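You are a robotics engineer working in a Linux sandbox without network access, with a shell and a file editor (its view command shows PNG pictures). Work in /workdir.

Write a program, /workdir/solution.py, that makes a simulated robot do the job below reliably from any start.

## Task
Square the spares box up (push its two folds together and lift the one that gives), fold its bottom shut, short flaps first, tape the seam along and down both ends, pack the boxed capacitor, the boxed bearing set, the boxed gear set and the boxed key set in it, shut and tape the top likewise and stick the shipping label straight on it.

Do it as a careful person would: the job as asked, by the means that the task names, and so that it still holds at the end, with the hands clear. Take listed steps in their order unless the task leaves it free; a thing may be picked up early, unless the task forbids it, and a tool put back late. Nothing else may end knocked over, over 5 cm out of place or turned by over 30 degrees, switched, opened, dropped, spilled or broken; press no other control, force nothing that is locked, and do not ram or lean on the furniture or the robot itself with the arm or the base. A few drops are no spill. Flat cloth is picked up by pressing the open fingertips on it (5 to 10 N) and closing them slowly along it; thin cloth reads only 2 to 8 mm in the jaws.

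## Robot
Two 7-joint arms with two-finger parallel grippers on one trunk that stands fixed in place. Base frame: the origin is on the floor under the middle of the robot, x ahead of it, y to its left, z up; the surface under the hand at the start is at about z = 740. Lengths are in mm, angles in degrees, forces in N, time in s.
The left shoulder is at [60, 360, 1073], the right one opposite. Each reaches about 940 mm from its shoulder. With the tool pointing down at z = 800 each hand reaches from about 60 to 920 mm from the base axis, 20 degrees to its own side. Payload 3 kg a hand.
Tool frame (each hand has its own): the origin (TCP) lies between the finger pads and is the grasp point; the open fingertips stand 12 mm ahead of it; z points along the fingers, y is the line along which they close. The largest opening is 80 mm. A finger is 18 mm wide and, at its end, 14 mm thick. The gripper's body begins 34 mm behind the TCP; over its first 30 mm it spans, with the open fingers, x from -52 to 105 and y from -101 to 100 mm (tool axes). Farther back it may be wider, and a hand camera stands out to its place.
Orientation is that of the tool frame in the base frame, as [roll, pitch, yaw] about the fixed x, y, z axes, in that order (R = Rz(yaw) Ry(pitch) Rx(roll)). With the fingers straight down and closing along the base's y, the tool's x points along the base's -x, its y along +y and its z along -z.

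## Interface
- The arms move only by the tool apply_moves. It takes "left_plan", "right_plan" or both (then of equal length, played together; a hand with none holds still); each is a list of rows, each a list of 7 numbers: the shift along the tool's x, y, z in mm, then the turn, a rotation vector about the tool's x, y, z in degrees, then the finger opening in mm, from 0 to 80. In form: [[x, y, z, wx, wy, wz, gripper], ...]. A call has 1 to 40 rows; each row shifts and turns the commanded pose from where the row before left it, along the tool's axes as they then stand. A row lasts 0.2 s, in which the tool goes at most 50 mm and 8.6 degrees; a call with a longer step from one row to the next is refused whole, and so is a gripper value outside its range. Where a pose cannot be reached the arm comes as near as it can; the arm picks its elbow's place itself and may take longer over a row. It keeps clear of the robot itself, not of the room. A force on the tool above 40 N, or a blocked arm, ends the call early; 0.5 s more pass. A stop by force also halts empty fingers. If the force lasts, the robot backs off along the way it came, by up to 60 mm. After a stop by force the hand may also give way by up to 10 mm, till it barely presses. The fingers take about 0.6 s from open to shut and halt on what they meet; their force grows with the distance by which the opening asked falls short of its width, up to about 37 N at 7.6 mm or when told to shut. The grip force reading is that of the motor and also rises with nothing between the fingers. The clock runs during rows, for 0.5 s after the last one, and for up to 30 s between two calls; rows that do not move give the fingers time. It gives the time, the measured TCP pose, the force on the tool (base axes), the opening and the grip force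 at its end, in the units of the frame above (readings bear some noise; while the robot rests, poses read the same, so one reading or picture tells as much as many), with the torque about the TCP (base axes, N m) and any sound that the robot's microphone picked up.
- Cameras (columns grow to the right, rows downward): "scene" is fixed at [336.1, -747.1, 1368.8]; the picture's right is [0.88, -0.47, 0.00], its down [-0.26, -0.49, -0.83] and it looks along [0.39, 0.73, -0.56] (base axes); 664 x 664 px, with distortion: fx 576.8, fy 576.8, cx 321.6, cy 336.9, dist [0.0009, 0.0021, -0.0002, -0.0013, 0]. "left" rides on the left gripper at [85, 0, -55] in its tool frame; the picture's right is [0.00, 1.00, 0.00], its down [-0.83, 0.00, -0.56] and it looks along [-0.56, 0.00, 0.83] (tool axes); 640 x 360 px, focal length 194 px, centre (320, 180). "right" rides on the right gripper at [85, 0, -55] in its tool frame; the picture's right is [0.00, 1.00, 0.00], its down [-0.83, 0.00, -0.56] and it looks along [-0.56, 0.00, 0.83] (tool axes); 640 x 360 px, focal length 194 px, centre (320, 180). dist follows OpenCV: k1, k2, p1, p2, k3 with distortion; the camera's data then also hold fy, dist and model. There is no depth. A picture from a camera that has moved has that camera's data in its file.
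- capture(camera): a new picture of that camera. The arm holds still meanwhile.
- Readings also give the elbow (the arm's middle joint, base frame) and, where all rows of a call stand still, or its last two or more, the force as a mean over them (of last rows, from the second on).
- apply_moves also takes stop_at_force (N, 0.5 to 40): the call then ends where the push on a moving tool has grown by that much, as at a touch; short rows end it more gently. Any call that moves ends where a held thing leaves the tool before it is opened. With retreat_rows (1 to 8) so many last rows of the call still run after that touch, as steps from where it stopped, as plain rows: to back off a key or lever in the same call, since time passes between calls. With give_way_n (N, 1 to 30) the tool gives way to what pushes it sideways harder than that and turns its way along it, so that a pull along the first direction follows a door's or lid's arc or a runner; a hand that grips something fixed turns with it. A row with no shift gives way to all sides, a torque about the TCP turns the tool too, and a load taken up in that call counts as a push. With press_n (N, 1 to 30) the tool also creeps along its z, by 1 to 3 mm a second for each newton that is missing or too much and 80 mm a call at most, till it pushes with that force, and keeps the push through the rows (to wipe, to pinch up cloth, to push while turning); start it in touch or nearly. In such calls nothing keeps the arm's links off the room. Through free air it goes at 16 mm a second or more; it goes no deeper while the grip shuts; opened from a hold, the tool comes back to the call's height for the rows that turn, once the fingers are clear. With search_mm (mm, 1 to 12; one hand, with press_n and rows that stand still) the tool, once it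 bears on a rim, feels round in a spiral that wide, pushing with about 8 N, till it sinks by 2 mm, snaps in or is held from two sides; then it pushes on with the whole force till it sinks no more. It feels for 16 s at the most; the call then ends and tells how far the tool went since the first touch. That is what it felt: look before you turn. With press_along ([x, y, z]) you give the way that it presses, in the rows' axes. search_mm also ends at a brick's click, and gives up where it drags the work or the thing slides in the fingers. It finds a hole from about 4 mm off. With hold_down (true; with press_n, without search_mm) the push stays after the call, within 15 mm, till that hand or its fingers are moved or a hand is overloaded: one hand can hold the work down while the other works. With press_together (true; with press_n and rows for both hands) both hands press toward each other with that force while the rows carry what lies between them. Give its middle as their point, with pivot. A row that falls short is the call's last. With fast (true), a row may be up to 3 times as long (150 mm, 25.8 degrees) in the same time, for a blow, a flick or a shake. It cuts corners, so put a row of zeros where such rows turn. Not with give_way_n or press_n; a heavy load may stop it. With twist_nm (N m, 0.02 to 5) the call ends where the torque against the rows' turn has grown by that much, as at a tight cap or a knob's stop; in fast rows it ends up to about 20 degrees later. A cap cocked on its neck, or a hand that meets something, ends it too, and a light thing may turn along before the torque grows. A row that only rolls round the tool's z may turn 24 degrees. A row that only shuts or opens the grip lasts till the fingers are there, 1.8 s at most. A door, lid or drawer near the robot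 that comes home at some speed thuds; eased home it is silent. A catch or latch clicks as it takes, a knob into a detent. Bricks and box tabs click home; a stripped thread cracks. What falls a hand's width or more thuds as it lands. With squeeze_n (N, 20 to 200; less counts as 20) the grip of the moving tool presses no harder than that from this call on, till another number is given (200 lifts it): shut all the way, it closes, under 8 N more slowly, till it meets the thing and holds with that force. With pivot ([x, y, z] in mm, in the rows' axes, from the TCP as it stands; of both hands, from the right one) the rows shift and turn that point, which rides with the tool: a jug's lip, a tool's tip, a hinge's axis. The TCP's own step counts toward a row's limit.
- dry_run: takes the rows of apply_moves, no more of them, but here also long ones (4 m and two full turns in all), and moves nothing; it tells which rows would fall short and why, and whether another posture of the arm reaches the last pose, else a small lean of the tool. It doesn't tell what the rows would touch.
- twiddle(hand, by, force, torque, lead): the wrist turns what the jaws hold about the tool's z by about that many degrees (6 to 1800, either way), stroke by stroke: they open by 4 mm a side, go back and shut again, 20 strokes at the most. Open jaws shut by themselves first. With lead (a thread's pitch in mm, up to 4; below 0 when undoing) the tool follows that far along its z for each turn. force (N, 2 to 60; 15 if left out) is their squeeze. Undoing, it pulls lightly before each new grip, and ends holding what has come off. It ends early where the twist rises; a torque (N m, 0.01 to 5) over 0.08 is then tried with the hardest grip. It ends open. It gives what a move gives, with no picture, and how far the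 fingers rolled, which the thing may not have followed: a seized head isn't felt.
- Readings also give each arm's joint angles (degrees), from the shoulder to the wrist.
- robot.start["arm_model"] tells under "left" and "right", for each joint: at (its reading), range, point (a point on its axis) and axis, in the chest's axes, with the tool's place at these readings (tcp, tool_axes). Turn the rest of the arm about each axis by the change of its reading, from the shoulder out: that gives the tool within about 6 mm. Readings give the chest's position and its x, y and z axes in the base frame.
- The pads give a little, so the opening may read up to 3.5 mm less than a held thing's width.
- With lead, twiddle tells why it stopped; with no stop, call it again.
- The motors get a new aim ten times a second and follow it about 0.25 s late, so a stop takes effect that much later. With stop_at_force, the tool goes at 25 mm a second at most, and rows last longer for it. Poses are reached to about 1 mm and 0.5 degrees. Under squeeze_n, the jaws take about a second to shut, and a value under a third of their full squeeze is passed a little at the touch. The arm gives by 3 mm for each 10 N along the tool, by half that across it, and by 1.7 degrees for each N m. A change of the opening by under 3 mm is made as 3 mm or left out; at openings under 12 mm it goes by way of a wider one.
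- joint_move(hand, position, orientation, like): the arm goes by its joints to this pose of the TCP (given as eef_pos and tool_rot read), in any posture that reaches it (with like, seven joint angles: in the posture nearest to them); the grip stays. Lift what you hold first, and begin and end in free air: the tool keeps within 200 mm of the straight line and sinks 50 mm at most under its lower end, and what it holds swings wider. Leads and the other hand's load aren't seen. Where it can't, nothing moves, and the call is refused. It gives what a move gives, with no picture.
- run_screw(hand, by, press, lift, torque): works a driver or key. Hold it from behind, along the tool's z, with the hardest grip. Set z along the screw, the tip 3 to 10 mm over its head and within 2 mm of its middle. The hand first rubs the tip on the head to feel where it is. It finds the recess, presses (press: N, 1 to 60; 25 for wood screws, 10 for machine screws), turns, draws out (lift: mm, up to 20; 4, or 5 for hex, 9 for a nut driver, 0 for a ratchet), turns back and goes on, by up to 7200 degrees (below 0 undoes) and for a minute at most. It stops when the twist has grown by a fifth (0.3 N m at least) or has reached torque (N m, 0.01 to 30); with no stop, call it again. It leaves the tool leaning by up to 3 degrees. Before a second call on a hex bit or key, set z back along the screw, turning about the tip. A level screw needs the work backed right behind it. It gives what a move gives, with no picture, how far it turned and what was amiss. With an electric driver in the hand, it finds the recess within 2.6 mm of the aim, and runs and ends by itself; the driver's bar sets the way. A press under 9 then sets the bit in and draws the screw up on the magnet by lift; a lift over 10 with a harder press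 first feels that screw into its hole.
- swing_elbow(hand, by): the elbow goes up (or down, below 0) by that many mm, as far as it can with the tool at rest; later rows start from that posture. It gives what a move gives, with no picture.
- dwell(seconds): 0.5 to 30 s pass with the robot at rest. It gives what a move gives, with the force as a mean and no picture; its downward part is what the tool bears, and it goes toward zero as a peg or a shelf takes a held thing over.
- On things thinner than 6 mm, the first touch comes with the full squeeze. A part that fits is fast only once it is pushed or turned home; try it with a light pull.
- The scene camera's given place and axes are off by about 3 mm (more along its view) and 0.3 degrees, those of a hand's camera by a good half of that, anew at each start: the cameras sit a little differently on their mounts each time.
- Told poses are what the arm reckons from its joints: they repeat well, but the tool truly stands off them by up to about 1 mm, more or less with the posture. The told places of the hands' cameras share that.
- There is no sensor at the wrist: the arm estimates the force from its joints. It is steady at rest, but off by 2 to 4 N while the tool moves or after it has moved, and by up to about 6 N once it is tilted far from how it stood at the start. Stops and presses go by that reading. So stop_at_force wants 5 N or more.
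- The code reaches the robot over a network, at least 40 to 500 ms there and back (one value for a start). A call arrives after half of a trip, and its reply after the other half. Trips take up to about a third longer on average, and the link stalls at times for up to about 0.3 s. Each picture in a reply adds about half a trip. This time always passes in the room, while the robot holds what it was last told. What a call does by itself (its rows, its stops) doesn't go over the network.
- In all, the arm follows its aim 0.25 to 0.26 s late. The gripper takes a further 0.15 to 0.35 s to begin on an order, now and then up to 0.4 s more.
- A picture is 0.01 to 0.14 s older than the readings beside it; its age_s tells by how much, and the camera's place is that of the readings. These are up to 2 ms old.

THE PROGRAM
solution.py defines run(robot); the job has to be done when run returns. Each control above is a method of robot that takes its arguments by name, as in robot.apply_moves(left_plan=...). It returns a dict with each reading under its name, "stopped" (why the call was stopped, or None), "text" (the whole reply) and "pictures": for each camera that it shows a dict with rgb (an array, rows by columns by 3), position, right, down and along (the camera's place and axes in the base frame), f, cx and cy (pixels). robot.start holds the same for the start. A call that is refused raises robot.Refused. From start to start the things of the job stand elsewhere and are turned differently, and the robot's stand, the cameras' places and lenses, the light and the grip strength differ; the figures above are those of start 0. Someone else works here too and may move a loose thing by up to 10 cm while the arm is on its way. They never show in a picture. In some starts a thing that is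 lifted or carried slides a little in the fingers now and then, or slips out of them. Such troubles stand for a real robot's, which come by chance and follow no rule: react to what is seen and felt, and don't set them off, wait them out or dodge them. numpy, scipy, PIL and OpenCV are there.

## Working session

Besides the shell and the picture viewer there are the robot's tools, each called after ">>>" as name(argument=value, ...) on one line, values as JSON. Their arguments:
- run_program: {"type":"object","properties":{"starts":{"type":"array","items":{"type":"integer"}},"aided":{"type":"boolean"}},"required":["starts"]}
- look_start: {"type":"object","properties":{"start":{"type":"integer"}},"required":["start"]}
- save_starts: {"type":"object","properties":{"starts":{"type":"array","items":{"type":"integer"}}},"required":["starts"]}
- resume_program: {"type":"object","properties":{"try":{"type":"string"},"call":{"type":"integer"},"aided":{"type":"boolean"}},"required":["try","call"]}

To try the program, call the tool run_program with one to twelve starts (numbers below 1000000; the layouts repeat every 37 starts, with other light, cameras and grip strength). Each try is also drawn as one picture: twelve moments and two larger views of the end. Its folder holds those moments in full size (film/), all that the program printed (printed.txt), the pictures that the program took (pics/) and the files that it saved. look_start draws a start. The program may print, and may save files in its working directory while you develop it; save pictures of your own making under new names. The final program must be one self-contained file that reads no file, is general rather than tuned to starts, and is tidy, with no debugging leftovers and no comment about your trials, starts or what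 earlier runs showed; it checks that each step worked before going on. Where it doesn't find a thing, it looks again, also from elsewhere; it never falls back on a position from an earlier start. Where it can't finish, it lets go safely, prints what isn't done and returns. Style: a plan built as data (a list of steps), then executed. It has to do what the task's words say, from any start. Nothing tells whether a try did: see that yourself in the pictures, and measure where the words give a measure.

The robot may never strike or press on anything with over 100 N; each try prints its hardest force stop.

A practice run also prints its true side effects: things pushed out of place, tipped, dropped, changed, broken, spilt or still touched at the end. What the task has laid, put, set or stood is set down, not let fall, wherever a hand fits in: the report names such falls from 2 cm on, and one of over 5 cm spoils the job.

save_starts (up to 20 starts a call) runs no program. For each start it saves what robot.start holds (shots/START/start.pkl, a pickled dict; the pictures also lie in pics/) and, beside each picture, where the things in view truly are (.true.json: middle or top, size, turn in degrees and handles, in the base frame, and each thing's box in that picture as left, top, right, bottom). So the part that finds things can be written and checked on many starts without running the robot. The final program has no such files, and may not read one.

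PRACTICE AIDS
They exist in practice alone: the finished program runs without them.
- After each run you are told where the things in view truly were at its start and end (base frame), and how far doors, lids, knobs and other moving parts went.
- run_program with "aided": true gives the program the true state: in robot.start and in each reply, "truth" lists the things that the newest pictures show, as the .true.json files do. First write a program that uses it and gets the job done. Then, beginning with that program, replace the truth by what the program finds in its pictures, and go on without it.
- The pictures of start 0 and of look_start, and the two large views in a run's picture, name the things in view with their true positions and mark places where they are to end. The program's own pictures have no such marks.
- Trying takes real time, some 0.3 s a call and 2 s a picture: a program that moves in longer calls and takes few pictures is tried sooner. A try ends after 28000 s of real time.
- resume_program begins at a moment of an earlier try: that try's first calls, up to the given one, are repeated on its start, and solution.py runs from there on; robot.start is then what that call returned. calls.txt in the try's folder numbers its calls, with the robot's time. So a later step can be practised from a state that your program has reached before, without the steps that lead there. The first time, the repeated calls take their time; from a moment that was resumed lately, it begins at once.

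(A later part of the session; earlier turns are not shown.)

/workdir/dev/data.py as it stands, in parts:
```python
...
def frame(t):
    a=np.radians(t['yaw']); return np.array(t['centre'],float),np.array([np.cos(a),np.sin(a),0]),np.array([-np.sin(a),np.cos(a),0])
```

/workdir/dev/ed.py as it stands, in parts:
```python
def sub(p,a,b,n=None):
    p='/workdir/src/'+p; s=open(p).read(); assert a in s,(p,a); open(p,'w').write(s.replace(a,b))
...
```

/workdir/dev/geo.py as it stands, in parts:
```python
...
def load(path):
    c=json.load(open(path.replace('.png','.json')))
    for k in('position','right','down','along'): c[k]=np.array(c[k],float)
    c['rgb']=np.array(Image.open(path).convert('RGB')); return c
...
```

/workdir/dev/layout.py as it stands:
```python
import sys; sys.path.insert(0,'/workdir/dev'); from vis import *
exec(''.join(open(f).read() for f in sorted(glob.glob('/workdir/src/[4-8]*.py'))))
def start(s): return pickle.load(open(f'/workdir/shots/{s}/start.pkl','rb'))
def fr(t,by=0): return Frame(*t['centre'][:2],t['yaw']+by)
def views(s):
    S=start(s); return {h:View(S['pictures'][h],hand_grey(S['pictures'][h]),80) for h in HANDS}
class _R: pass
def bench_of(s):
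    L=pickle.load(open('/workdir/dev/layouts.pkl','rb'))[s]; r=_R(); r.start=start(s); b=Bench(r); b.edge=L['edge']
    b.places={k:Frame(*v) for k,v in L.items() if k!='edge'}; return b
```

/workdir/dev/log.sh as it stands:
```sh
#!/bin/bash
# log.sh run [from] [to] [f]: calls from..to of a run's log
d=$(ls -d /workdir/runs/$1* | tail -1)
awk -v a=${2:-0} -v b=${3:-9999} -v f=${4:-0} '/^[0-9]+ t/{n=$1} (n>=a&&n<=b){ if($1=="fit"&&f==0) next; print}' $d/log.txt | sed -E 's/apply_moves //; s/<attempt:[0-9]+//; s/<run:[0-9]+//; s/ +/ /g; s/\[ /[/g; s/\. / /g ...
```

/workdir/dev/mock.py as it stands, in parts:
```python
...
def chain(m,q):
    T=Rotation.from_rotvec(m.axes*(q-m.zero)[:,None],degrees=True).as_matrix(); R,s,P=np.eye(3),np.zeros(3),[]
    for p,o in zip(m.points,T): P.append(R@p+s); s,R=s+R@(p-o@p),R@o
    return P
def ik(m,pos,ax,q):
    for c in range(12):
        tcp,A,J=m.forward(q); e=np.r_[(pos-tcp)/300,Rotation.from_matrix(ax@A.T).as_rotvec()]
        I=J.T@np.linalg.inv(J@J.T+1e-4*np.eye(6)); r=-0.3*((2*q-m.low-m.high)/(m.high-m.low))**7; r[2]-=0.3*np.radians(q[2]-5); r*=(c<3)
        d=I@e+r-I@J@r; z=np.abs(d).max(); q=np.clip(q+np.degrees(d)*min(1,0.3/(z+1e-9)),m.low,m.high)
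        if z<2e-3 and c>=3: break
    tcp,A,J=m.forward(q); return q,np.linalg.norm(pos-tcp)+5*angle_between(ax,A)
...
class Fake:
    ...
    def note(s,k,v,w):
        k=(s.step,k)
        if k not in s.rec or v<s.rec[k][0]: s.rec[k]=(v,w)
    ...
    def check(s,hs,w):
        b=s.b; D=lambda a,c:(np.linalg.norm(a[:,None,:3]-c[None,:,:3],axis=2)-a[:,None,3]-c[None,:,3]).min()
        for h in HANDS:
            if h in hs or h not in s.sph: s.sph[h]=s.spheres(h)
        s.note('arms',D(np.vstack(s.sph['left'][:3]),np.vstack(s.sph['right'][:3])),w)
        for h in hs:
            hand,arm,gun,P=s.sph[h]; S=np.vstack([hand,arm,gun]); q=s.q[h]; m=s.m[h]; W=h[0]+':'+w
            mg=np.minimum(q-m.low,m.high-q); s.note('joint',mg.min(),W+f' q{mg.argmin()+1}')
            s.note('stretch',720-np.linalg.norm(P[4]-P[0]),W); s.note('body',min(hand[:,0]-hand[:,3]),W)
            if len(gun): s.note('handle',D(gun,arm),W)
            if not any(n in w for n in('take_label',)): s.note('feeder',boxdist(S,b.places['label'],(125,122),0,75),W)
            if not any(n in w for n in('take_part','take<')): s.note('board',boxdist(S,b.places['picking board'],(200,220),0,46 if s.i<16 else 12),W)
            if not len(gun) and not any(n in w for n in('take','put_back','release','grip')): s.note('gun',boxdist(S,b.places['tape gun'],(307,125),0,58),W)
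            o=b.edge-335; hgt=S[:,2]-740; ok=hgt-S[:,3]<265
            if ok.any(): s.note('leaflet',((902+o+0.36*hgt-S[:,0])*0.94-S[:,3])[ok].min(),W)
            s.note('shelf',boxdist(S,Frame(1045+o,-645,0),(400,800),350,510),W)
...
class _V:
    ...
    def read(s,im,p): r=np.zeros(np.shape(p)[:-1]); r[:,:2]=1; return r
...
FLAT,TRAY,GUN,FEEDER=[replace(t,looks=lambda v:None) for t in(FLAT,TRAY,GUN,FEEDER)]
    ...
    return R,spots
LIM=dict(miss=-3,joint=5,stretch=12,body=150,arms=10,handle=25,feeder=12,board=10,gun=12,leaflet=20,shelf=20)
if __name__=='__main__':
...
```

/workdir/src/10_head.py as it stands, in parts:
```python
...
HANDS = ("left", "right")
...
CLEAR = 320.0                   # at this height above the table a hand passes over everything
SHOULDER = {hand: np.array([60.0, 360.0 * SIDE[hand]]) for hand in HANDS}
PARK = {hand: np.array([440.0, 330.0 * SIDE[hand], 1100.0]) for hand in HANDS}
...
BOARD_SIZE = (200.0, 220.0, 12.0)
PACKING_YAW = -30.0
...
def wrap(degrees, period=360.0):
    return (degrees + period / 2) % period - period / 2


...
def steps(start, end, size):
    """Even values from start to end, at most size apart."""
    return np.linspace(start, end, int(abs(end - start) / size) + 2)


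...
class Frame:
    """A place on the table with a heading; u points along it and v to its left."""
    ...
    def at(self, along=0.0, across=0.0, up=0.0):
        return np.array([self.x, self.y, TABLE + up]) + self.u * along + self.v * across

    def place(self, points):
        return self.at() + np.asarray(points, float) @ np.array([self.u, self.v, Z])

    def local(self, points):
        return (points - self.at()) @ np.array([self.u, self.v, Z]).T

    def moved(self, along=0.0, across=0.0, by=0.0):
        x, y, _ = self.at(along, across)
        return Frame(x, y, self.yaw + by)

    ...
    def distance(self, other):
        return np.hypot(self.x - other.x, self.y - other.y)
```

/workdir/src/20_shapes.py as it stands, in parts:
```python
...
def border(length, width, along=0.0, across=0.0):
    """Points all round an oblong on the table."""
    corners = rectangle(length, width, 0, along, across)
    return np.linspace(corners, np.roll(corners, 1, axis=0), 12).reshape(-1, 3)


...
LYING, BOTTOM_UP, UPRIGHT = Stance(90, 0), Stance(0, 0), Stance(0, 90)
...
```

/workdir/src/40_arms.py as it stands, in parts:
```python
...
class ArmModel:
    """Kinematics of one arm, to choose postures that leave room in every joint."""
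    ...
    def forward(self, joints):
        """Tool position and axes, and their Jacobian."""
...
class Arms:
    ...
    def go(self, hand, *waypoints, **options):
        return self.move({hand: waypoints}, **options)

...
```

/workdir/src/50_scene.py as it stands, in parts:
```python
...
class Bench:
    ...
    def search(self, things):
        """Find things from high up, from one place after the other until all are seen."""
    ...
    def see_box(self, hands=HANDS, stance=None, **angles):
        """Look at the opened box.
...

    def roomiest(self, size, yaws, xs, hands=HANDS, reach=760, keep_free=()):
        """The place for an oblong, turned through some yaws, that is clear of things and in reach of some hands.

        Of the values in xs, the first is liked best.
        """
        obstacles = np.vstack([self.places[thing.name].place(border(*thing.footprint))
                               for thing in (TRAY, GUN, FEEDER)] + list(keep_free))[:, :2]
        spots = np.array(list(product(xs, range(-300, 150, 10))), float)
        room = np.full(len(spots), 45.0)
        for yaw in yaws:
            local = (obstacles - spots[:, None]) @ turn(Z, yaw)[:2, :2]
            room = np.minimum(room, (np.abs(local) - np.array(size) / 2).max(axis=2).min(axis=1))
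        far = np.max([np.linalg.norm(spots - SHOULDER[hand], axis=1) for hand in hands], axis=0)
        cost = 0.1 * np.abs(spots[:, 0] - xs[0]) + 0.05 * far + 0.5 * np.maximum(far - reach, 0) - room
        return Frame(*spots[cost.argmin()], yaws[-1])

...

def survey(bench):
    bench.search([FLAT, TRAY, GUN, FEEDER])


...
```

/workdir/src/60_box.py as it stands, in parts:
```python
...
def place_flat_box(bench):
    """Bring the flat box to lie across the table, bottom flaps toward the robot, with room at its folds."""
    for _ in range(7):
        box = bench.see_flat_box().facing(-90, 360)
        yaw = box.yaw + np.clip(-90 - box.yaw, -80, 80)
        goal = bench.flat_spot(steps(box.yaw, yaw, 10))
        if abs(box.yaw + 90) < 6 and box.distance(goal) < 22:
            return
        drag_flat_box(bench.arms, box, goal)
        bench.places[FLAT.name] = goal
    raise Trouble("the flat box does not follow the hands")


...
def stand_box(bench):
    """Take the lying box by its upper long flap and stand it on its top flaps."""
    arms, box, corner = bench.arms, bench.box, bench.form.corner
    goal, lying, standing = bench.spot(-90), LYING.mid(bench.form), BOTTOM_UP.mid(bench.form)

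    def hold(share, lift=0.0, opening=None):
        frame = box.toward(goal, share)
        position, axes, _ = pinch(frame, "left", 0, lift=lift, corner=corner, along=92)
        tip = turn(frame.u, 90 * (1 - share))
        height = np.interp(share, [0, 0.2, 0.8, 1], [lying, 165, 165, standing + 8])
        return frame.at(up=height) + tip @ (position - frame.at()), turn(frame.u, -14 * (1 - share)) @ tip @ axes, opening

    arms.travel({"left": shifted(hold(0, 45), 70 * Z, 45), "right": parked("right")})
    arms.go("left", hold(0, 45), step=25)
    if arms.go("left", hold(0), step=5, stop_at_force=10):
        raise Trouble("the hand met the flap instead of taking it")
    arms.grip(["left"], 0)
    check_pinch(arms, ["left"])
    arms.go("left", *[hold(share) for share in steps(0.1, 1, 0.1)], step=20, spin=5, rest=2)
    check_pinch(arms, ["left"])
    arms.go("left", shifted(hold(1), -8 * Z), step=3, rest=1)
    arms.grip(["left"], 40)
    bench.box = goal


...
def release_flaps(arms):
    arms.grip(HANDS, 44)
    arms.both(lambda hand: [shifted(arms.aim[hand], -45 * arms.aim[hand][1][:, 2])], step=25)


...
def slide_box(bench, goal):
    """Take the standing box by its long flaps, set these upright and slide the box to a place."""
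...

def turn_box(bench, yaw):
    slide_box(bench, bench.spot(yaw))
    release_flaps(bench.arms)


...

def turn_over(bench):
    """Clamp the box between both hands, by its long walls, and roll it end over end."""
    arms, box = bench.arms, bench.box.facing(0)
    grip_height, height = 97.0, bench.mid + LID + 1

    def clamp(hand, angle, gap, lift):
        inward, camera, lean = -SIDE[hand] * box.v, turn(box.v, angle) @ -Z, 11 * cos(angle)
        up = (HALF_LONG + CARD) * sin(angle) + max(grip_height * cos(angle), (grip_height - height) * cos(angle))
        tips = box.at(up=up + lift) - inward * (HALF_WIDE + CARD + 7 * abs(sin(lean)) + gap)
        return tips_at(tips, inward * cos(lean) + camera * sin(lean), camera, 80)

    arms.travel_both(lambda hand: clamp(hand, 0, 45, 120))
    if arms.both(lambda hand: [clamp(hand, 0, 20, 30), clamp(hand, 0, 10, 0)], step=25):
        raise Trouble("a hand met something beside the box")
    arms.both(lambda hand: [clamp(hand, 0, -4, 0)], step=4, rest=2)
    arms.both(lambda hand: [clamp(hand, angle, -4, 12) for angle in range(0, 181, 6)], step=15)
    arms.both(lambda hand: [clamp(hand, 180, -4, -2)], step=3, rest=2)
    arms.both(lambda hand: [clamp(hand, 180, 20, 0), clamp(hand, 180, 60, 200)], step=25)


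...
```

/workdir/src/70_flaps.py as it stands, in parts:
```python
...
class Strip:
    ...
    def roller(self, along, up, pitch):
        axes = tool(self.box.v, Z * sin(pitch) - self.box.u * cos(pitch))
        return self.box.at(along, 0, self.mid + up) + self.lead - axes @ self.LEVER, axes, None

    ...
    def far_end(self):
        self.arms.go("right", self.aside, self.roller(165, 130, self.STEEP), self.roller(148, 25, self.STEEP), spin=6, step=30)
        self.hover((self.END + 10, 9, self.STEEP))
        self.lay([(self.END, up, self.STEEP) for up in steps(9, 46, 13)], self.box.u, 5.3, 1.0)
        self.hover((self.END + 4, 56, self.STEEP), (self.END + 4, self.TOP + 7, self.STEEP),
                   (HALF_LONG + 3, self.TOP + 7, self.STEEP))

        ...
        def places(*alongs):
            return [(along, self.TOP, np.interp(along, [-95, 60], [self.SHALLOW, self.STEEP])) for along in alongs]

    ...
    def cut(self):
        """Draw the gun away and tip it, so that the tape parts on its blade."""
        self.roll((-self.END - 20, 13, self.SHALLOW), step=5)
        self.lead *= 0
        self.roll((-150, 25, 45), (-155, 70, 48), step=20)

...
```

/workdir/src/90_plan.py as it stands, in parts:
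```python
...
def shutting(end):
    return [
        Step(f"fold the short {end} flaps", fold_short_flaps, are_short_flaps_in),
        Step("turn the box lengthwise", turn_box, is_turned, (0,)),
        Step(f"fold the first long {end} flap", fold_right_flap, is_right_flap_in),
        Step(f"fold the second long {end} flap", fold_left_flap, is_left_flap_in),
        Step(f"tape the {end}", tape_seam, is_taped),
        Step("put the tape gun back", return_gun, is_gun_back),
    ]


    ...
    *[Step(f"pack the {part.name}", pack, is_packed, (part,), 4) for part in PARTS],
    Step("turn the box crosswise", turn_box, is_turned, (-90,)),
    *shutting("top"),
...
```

```bash
cd /workdir && cat >> dev/layout.py <<'E'
def raw(run):
    f=open(glob.glob(f'/workdir/runs/{run}' if 'start' in run else f'/workdir/runs/{run}_*')[0]+'/raw.pkl','rb'); R={}
    while True:
        try: n,kw,r=pickle.load(f); R[n]=(kw,r)
        except EOFError: return R
E
cat > /tmp/a.py <<'E'
import sys; sys.path.insert(0,'/workdir/dev'); from mock import *
R=raw('056_start31'); m=ArmModel(start(31),'left')
for n in list(R)[-3:]:
    r=R[n][1]; q=np.array(r['left_joint angles']); P=chain(m,q); print(n,r['left_eef_pos'],q,np.linalg.norm(P[4]-P[0]))
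import subprocess
for run in ('053_start8','055_start8','048_start8'):
    try: R=raw(run)
    except Exception as e: print(run,e); continue
    for l in open(f'/workdir/runs/{run}/log.txt'):
        if re.search('open_wide|slide_box|take_label|lay_label',l) and 'capture' not in l:
            n=int(l.split()[0]); r=R[n][1]; print(run[:3],n,l.split()[3][:28],np.round(r['right_eef_pos']),np.round(r['right_joint angles']),np.round(r['left_joint angles']))
E
python3 /tmp/a.py
```

```text
8 [679.7, -107.4, 1073.5] [ 33.9  57.5  10.   29.1  -8.2  93.7 -51.3] 719.186699570945
9 [679.7, -107.6, 1073.0] [ 33.9  57.6  10.   29.1  -8.2  93.7 -51.3] 719.1866995709452
10 [678.5, -107.1, 1079.5] [ 34.5  59.1   9.2  25.1  -7.6  96.  -51.7] 719.2591830516931
053 161 take_flaps:994<slide_box:103 [639. -95. 914.] [  14.   26.   12.  107.   -7.   47. -150.] [ 14.   7.  22. 137.  -4.  37.  39.]
053 162 grip:606<take_flaps:996<slid [639. -95. 914.] [  14.   26.   12.  107.   -7.   47. -150.] [ 14.   7.  22. 137.  -4.  37.  39.]
053 163 slide_box:1031<open_wide:130 [639. -95. 914.] [  14.   26.   12.  107.   -7.   47. -150.] [ 14.   7.  22. 137.  -4.  37.  39.]
053 164 slide_box:1032<open_wide:130 [578. -42. 914.] [  23.   22.   10.  114.   -5.   45. -114.] [  4.   3.  18. 141.  -2.  36.  -7.]
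053 165 open_wide:1305<attempt:1504< [544. -95. 878.] [ -53.   74.   72.  147.   10.  -30. -181.] [-17.  30.  15. 116.  43.  79. -57.]
053 166 open_wide:1305<attempt:1504< [554. -79. 900.] [ -32.   31.   64.  139.   37.   -7. -167.] [ -9.  15.  16. 128.  36.  60. -49.]
053 167 grip:606<release_flaps:1001< [553. -77. 899.] [ -32.   31.   64.  139.   36.   -8. -167.] [ -9.  15.  16. 128.  36.  60. -48.]
053 168 release_flaps:1002<open_wide [ 539. -100.  934.] [ -46.   25.   76.  144.   37.   -3. -166.] [-11.  13.  14. 125.  34.  66. -47.]
053 289 take_flaps:994<slide_box:103 [562. -72. 902.] [  12.   16.   22.  131.   68.   10. -184.] [  8.  10.   2. 132.  33.  54. -44.]
053 290 grip:606<take_flaps:996<slid [562. -72. 902.] [  12.   16.   22.  132.   68.   10. -184.] [  8.  10.   2. 131.  34.  54. -44.]
053 291 slide_box:1031<turn_box:1039 [582. -40. 914.] [  38.   22.   -7.  113.    4.   45. -121.] [ 19.   3.   3. 141.   0.  36.  -9.]
053 292 slide_box:1032<turn_box:1039 [ 443. -116.  913.] [ 44.  -0. -12. 146.  -0.  35. -57.] [ 19.  23.  11. 111.  -6.  47. -56.]
055 406 rise:619<travel:639<take_lab [701.  55. 958.] [  35.   48.   -3.   63.    3.   70. -151.] [ 20. -18.  20. 138.   7.  58.  38.]
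055 407 swing:624<travel:641<take_la [701.  55. 958.] [  35.   48.   -3.   63.    3.   70. -151.] [ -2. -39.  -4. 150.  -2.  68. -94.]
055 408 travel:645<take_label:1405<s [701.  54. 958.] [  35.   48.   -3.   63.    3.   70. -151.] [  2. -31.   2. 145.   1.  66. -86.]
055 409 travel:645<see:740<take_labe [ 700. -209.  945.] [  31.   22.  -21.  119.  -62.   12. -183.] [  2. -31.   2. 145.   1.  66. -86.]
055 411 take_label:1411<stick_label: [ 716. -213.  864.] [  39.   36.  -28.  109. -120.   17. -118.] [  2. -31.   2. 145.   1.  66. -86.]
055 412 take_label:1412<stick_label: [ 741. -220.  814.] [  35.   45.  -25.  101. -123.   17. -113.] [  2. -31.   2. 145.   1.  66. -86.]
055 413 take_label:1414<stick_label: [ 743. -221.  834.] [  35.   43.  -26.  102. -121.   16. -115.] [  2. -31.   2. 145.   1.  66. -86.]
055 414 take_label:1415<stick_label: [ 742. -220.  884.] [  39.   37.  -30.  105. -115.   13. -123.] [  2. -31.   2. 145.   1.  66. -86.]
055 415 take_label:1416<stick_label: [ 714. -212.  964.] [  44.   24.  -35.  114. -104.   14. -139.] [  2. -31.   2. 145.   1.  66. -86.]
055 419 travel:645<lay_label:1430<st [ 714. -212.  965.] [  44.   24.  -35.  114. -104.   14. -139.] [  9.  12.   2. 121.  38.  56. -98.]
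055 420 lay_label:1431<stick_label:1 [548.  31. 954.] [  62.   16.  -24.  124.  -84.   21. -155.] [  9.  12.   2. 121.  38.  56. -98.]
055 421 lay_label:1432<stick_label:1 [516.  29. 884.] [  61.   22.  -21.  125.  -86.   18. -149.] [  9.  12.   2. 121.  38.  56. -98.]
055 422 lay_label:1433<stick_label:1 [516.  29. 885.] [  61.   22.  -21.  125.  -86.   18. -149.] [ 17.  27.   9. 114.  42.  41. -93.]
055 423 lay_label:1434<stick_label:1 [517.  29. 884.] [  61.   22.  -21.  125.  -86.   18. -149.] [ 16.  29.   9. 114.  43.  40. -94.]
055 424 grip:607<lay_label:1435<stic [516.  29. 885.] [  61.   22.  -21.  125.  -86.   18. -149.] [ 16.  29.   9. 114.  43.  40. -95.]
055 425 lay_label:1436<stick_label:1 [490.  28. 906.] [  62.   16.  -20.  130.  -84.   20. -151.] [ 16.  29.   9. 114.  43.  40. -95.]
055 426 lay_label:1437<stick_label:1 [445.  25. 961.] [  64.    4.  -17.  138.  -76.   27. -158.] [ 16.  29.   9. 114.  43.  40. -95.]
055 427 rise:619<travel:639<lay_labe [ 447.   25. 1063.] [  64.   -8.  -15.  137.  -61.   36. -178.] [ 16.  29.   9. 114.  43.  40. -95.]
055 428 swing:624<travel:641<lay_lab [ 400. -400. 1099.] [ -2. -39.  -4. 150.  -3.  68. -94.] [ 16.  29.   9. 114.  43.  40. -95.]
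055 429 travel:645<lay_label:1438<st [ 440. -330. 1100.] [  2. -31.   2. 145.   1.  66. -87.] [ 16.  29.   9. 114.  43.  40. -95.]
055 430 lay_label:1440<stick_label:1 [ 440. -330. 1100.] [  2. -31.   2. 145.   1.  66. -87.] [ 17.  23.  11. 122.  46.  37. -95.]
055 431 lay_label:1441<stick_label:1 [ 440. -330. 1100.] [  2. -31.   2. 145.   1.  66. -87.] [ 16.  24.  12. 122.  46.  36. -96.]
055 432 lay_label:1440<stick_label:1 [ 440. -330. 1100.] [  2. -31.   2. 145.   1.  66. -87.] [ 17.  18.  14. 129.  49.  34. -97.]
055 433 lay_label:1441<stick_label:1 [ 440. -330. 1100.] [  2. -31.   2. 145.   1.  66. -87.] [ 16.  20.  15. 129.  50.  32. -99.]
055 434 lay_label:1442<stick_label:1 [ 440. -330. 1100.] [  2. -31.   2. 145.   1.  66. -87.] [ 16.  16.  14. 130.  48.  36. -95.]
```

```bash
cd /workdir && cat > /tmp/a.py <<'E'
import sys; sys.path.insert(0,'/workdir/dev'); from mock import *
def ik2(m,pos,ax,q,g,k):
    for c in range(12):
        tcp,A,J=m.forward(q); e=np.r_[(pos-tcp)/300,Rotation.from_matrix(ax@A.T).as_rotvec()]
        I=J.T@np.linalg.inv(J@J.T+1e-4*np.eye(6)); r=-k*((2*q-m.low-m.high)/(m.high-m.low))**7; r[2]-=g*np.radians(q[2]-5); r*=(c<1)
        d=I@e+r-I@J@r; z=np.abs(d).max(); q=np.clip(q+np.degrees(d)*min(1,0.3/(z+1e-9)),m.low,m.high)
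        if z<2e-3 and c>=1: break
    return q
for g,k in((0,0),(0,.1),(0.01,.1),(0.03,.1),(0.1,.3)):
  E=[]
  for run,s in(('053_start8',8),('055_start8',8),('056_start18',18),('056_start4',4)):
    R=raw(run); ns=sorted(R)
    for h in HANDS:
        m=ArmModel(start(s),h)
        for a,b in zip(ns,ns[1:]):
            kw=R[b][0]; r=R[a][1]
            if h+'_plan' not in kw or R[b][1]['stopped']: continue
            q=np.array(r[h+'_joint angles'],float); p,A,_=m.forward(q); q1=np.array(R[b][1][h+'_joint angles'])
            if np.abs(q1-q).max()<25: continue
            for row in np.array(kw[h+'_plan']):
                p=p+A@row[:3]; A=A@Rotation.from_rotvec(row[3:6],degrees=True).as_matrix(); q=ik2(m,p,A,q,g,k)
            E.append(np.abs(q-q1).max())
            if run[:3]=='053' and b==165 and h=='right': print(q,q1)
  print(g,k,len(E),np.percentile(E,[50,75,90,97,100]))
E
OMP_NUM_THREADS=1 python3 /tmp/a.py; dev/log.sh 053 164 167 | cut -c1-200
```

```text
[ -54.3   81.6   77.5  145.1   25.7  -32.3 -199.7] [ -52.8   73.8   72.   146.7   10.1  -30.1 -181.3]
0 0 179 [  1.    1.7   3.6  65.3 131.1]
[ -52.    72.    70.6  146.7    6.8  -30.1 -177.4] [ -52.8   73.8   72.   146.7   10.1  -30.1 -181.3]
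0 0.1 179 [  1.1   1.9   4.   65.1 131.3]
[ -51.9   71.7   70.3  146.7    6.1  -30.1 -176.6] [ -52.8   73.8   72.   146.7   10.1  -30.1 -181.3]
0.01 0.1 179 [  1.1   2.3   5.   64.4 129. ]
[ -51.6   71.1   69.8  146.8    4.8  -30.1 -175. ] [ -52.8   73.8   72.   146.7   10.1  -30.1 -181.3]
0.03 0.1 179 [  1.9   4.5   8.8  63.3 124.7]
[ -47.9   63.5   62.5  146.4  -13.   -30.5 -154.7] [ -52.8   73.8   72.   146.7   10.1  -30.1 -181.3]
0.1 0.3 179 [  7.   12.5  21.1  58.6 112.3]
164 t418.7 slide_box:1032<open_wide:1303 | l [504.3 180.1 913.6] F[-6.3 4.7 1.5] w3.0 | r [577.6 -41.6 914 ] F[6.3 -4.5 -2.2] w3.0
165 t424.8 open_wide:1305 | l [536.8 234.7 877.8] F[-4.2 2.7 4.7] w3.0 | r [544.3 -95 877.8] F[4 -4.5 2 ] w3.0
166 t427.1 open_wide:1305 | l [528.3 219.1 899.7] F[-2.6 6.6 0.7] w3.0 | r [554.1 -78.7 900 ] F[3.6 -5.4 0.5] w3.0
167 t429.3 grip:606<release_flaps:1001<open_wide:1307 | l [527.7 217.5 898.6] F[-0.8 1.7 -1.5] w44.4 | r [553 -76.9 899.1] F[2.4 -1.4 -1.8] w44.0
```

```bash
cd /workdir && python3 - <<'E'
p='dev/mock.py'; s=open(p).read()
s=s.replace("r=-0.3*((2*q-m.low-m.high)/(m.high-m.low))**7; r[2]-=0.3*np.radians(q[2]-5); r*=(c<3)","r=-0.1*((2*q-m.low-m.high)/(m.high-m.low))**7*(c<1)").replace("if z<2e-3 and c>=3","if z<2e-3 and c>=1").replace("acc>40","acc>25")
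s=s.replace("s.note('stretch',","s.note('elbow',P[3][2]-1073,W); s.note('stretch',").replace("LIM=dict(","LIM=dict(elbow=20,").replace("arms=10","arms=5").replace("stretch=12","stretch=8")
open(p,'w').write(s)
E
cat > /tmp/e.py <<'E'
from ed import *
cut('50_scene.py','    def roomiest','def survey','''    def roomiest(self, xs, yaws, size, wrists, keep_free=(), turns=(0,)):
        """The place for an oblong that is clear of things and at which the arms work with ease.

        The first of xs and of yaws are liked best. turns are the angles that the oblong passes on its way.
        wrists lists (hand, along, across) for the places that the wrists have to reach about it.
        """
        obstacles = np.vstack([self.places[thing.name].place(border(*thing.footprint))
                               for thing in (TRAY, GUN, FEEDER)] + list(keep_free))

        def merit(frame):
            room = min((np.abs(frame.moved(by=angle).local(obstacles)[:, :2]) - np.array(size) / 2).max(axis=1).min()
                       for angle in turns)
            reach = np.array([np.linalg.norm(frame.at(*place)[:2] - SHOULDER[hand]) for hand, *place in wrists])
            strain = np.sum(np.maximum(reach - FAR, 0) + np.maximum(NEAR - reach, 0)) + 0.05 * reach.max()
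            return min(room, 45) - strain - 0.1 * abs(frame.x - xs[0]) - 0.3 * abs(frame.yaw - yaws[0])

        return max((Frame(*values) for values in product(xs, range(-280, 170, 10), yaws)), key=merit)

    def flat_spot(self, box):
        """Where the flat box can be pushed open, or as far as it can be turned toward that at one go."""
        yaw = box.yaw + np.clip(-90 - box.yaw, -80, 80)
        xs = max(self.edge + 140, 590) + np.array([0, -10, -20, -30, 15, 30, 45])
        return self.roomiest(xs, [yaw], (430, 255), [("left", 0, 0), ("right", 0, 0)], turns=steps(box.yaw - yaw, 0, 15))

    def spot(self, lengthwise):
        """Where the standing box has room for the work on it, lengthwise or crosswise to the robot."""
        xs = max(self.edge + 100, 590 if lengthwise else 550) + np.arange(0, 50, 15)
        if not lengthwise:
            return self.roomiest(xs, [-90], (400, 270), [("left", -300, 0), ("right", 300, 0), ("left", 0, 0)])
        wrists = [("right", 205, -210), ("right", -262, -210), ("left", 20, 170), ("left", 0, 310)]
        if self.stance == BOTTOM_UP:
            return self.roomiest(xs, [0, -5, -10, -15], (290, 370), wrists)
        peeling = self.places[FEEDER.name].place(border(180, 145, -140, 42))
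        return self.roomiest(xs, [0, -5, -10, -15], (250, 190), wrists + [("left", 70, 90)], [peeling])

    def packing_spot(self):
        gripping = self.places[TRAY.name].place(border(BOARD_SIZE[0] + 120, BOARD_SIZE[1] + 120))
        xs = max(self.edge + 130, 560) + np.arange(0, 61, 20)
        return self.roomiest(np.r_[xs, xs[0] - 20, xs[0] - 40], [PACKING_YAW], (227, 170), [("left", 110, 0)], [gripping])


''')
sub('60_box.py','''        yaw = box.yaw + np.clip(-90 - box.yaw, -80, 80)
        goal = bench.flat_spot(steps(box.yaw, yaw, 10))
''','''        goal = bench.flat_spot(box)
''')
sub('60_box.py','bench.spot(-90)','bench.spot(lengthwise=False)')
cut('60_box.py','def turn_box','def turn_over','''def turn_box(bench, lengthwise):
    slide_box(bench, bench.spot(lengthwise))
    release_flaps(bench.arms)


def is_turned(bench, lengthwise):
    bench.see_box(right=(0, -20), left=(0, -20))
    goal = bench.spot(lengthwise)
    return abs(wrap(bench.box.yaw - goal.yaw, 180)) < 6 and bench.box.distance(goal) < 18


''')
sub('90_plan.py','is_turned, (0,))','is_turned, (True,))'); sub('90_plan.py','is_turned, (-90,))','is_turned, (False,))')
sub('10_head.py','SHOULDER = ','NEAR, FAR = 290.0, 745.0        # a wrist works with ease between these distances from its shoulder\nSHOULDER = ')
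sub('70_flaps.py','self.roller(165, 130, self.STEEP), self.roller(148, 25, self.STEEP)','self.roller(150, 105, self.STEEP - 8), self.roller(143, 25, self.STEEP)')
E
PYTHONPATH=dev python3 /tmp/e.py; export OMP_NUM_THREADS=1; time python3 dev/mock.py; python3 - <<'E'
import pickle
R=pickle.load(open('/tmp/mock.pkl','rb'))
for s,r in R.items():
    if r: print(s,*['(%.0f %.0f %.0f)'%r[1][i] for i in (1,3,5,11,16,18)],end=' ;  ' if s%2==0 else '\n')
E
```

```text
arms 8 rise<travel n1 4@35
arms 8 travel<peer n5 -29@33 -28@18 -28@22 -9@21 4@14
arms 24 rise<travel n8 -25@7 -15@15 -12@24 -10@17 -7@5 -6@16
board 1 l:open_box n9 -8@5 -7@21 -2@33 2@13 2@18 4@2
board 10 l:turn_over n2 -22@5 -7@13
board 12 l:lower_part<pack n1 -4@31
body 2 l:stand_box n7 98@18 98@34 118@23 128@27 133@14 133@33
body 2 l:swing<travel n27 58@0 58@3 58@4 58@5 58@8 58@9
body 2 l:travel<stand_box n1 108@21
elbow 1 l:drag_flat_box<place_flat_box n2 -131@14 -25@31
elbow 2 l:travel<peer n1 -130@31
elbow 3 l:travel<take_flaps n1 -130@31
elbow 12 l:take<take_part n4 -16@14 2@14 3@35 15@35
feeder 1 r:drag_flat_box<place_flat_box n3 3@15 8@25 10@14
feeder 10 r:turn_over n1 2@13
gun 1 r:drag_flat_box<place_flat_box n1 7@5
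gun 1 r:open_box n18 -10@18 0@1 0@2 0@9 0@11 0@13
gun 10 r:turn_over n9 -14@18 5@21 7@22 8@9 8@14 8@35
gun 11 r:open_wide n1 11@18
joint 1 l:drag_flat_box<place_flat_box q4 n1 0@14
joint 2 l:swing<travel q4 n4 0@5 0@15 2@24 3@8
joint 2 l:travel<peer q4 n1 0@31
joint 3 l:travel<take_flaps q2 n1 0@31
joint 8 r:near_end<tape_seam q4 n4 2@9 3@21 5@23 5@33
joint 8 r:travel<peer q1 n1 1@13
joint 11 r:open_wide q7 n28 0@0 0@1 0@2 0@3 0@4 0@6
joint 12 l:lower_part<pack q7 n1 4@23
joint 16 r:take_flaps<slide_box q7 n7 0@18 1@33 3@2 3@32 4@27 5@9
joint 21 r:near_end<tape_seam q4 n1 4@33
joint 21 r:near_end<tape_seam q5 n1 3@7
joint 21 r:travel<peer q1 n1 0@18
joint 23 r:take_label q6 n13 0@2 0@9 0@14 0@18 0@19 0@22
joint 23 r:travel<peer q7 n1 0@13
joint 24 r:lay_label<stick_label q5 n7 0@0 0@3 0@4 0@21 0@23 0@33
joint 24 r:lay_label<stick_label q6 n15 0@2 0@6 0@9 0@10 0@11 0@12
joint 24 r:lay_label<stick_label q7 n2 0@1 3@17
joint 24 r:rise<travel q6 n1 0@18
miss 1 l:drag_flat_box<place_flat_box n1 -35@31
miss 1 l:travel<peer n1 -720@14
miss 2 l:rise<travel n1 -621@5
miss 2 l:travel<peer n1 -747@31
miss 3 l:travel<take_flaps n1 -774@31
miss 11 r:open_wide n25 -186@13 -186@32 -185@34 -182@26 -181@22 -181@23
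miss 16 r:take_flaps<slide_box n1 -23@18
miss 23 r:take_label n9 -161@13 -101@18 -61@19 -58@27 -52@22 -35@29
miss 24 r:lay_label<stick_label n1 -16@23
miss 24 r:rise<travel n21 -112@9 -106@14 -92@30 -92@35 -82@19 -78@31
shelf 8 r:far_end<tape_seam n7 -35@23 -25@13 -6@34 -6@36 5@9 5@18
shelf 21 r:far_end<tape_seam n4 -23@23 -20@13 5@18 17@21
stretch 1 l:drag_flat_box<place_flat_box n2 1@14 2@31
stretch 2 l:rise<travel n1 3@5
stretch 2 l:stand_box n1 4@31
stretch 5 l:travel<take_flaps n1 1@31
stretch 12 l:take<take_part n3 5@14 7@14 7@35
0 (560 -105 -90) (550 -100 -90) (590 -60 -15) (540 -30 -30) (550 -100 -90) (590 -30 0) ;  1 (615 -5 -90) (585 -30 -90) (590 -30 0) (595 20 -30) (585 -30 -90) (590 90 -10)
2 (595 -125 -90) (585 -150 -90) (635 -160 -10) (575 -120 -30) (585 -150 -90) (605 -60 -5) ;  3 (560 -65 -90) (550 -80 -90) (605 -50 -15) (560 -10 -30) (550 -80 -90) (590 -30 0)
4 (560 -25 -90) (550 -40 -90) (590 -30 -15) (560 10 -30) (550 -40 -90) (590 -30 0) ;  5 (560 75 -90) (550 60 -90) (590 80 -15) (560 20 -30) (550 60 -90) (590 120 -10)
6 (625 -65 -90) (585 -70 -90) (605 -60 -5) (575 -40 -30) (585 -70 -90) (590 -30 0) ;  7 (625 -35 -90) (585 -20 -90) (590 -30 0) (615 70 -30) (585 -20 -90) (590 120 -15)
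8 (560 5 -90) (550 -20 -90) (590 -10 -15) (560 -10 -30) (550 -20 -90) (590 70 -5) ;  9 (560 -125 -90) (550 -150 -90) (590 -180 0) (540 -40 -30) (550 -150 -90) (590 -30 -15)
10 (615 -35 -90) (585 -40 -90) (590 -30 0) (615 50 -30) (585 -40 -90) (590 -30 0) ;  11 (625 -65 -90) (585 -90 -90) (605 -60 -15) (575 -30 -30) (585 -90 -90) (590 -30 0)
12 (625 5 -90) (585 20 -90) (590 -30 0) (615 110 -30) (585 20 -90) (590 -30 0) ;  13 (560 -115 -90) (550 -130 -90) (605 -110 0) (520 -80 -30) (550 -130 -90) (620 -80 -5)
14 (595 -135 -90) (585 -170 -90) (605 -190 0) (575 -50 -30) (585 -170 -90) (590 -40 -15) ;  15 (560 25 -90) (550 50 -90) (590 60 -15) (560 50 -30) (550 50 -90) (590 150 -10)
16 (590 -15 -90) (550 -20 -90) (590 -30 0) (565 20 -30) (550 -20 -90) (590 100 -10) ;  17 (645 -85 -90) (635 -110 -90) (635 -110 -10) (625 -70 -30) (635 -110 -90) (635 0 -15)
18 (560 -185 -90) (550 -200 -90) (590 -250 0) (520 -190 -30) (550 -200 -90) (620 -110 -5) ;  19 (590 -5 -90) (550 -10 -90) (590 10 -5) (565 80 -30) (550 -10 -90) (590 0 -5)
21 (570 -145 -90) (550 -180 -90) (590 -200 0) (520 -160 -30) (550 -180 -90) (620 -80 -5)
22 (590 -125 -90) (550 -140 -90) (590 -250 0) (525 -100 -30) (550 -140 -90) (590 -30 0) ;  23 (580 -125 -90) (550 -150 -90) (605 -140 0) (520 -130 -30) (550 -150 -90) (620 -100 -5)
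24 (560 15 -90) (550 0 -90) (590 -20 -10) (565 30 -30) (550 0 -90) (590 140 -10) ;  25 (590 -75 -90) (550 -90 -90) (620 -80 -10) (565 -20 -30) (550 -90 -90) (590 0 -5)
26 (560 -115 -90) (550 -140 -90) (605 -80 -15) (540 -40 -30) (550 -140 -90) (590 0 -5) ;  27 (590 -135 -90) (550 -140 -90) (635 -100 -15) (545 -50 -30) (550 -140 -90) (590 -40 0)
29 (605 -45 -90) (585 -70 -90) (590 -30 -15) (575 0 -30) (585 -70 -90) (590 -30 0)
30 (625 -35 -90) (585 -50 -90) (590 -30 0) (575 10 -30) (585 -50 -90) (590 30 -5) ;  31 (645 -155 -90) (635 -170 -90) (650 -160 -15) (645 150 -30) (635 -170 -90) (635 -60 -10)
32 (570 -115 -90) (550 -120 -90) (620 -100 -15) (525 -50 -30) (550 -120 -90) (590 20 -5) ;  33 (595 -145 -90) (585 -180 -90) (590 -240 0) (575 -160 -30) (585 -180 -90) (590 -160 0)
34 (560 -155 -90) (550 -160 -90) (620 -120 -5) (520 -80 -30) (550 -160 -90) (605 -60 -5) ;  35 (595 -135 -90) (585 -150 -90) (605 -190 0) (575 -20 -30) (585 -150 -90) (590 -30 -10)
36 (590 -125 -90) (550 -120 -90) (635 -100 -15) (560 -30 -30) (550 -120 -90) (590 10 -5) ;  
real	1m50.116s
user	3m33.378s
sys	0m0.133s
```

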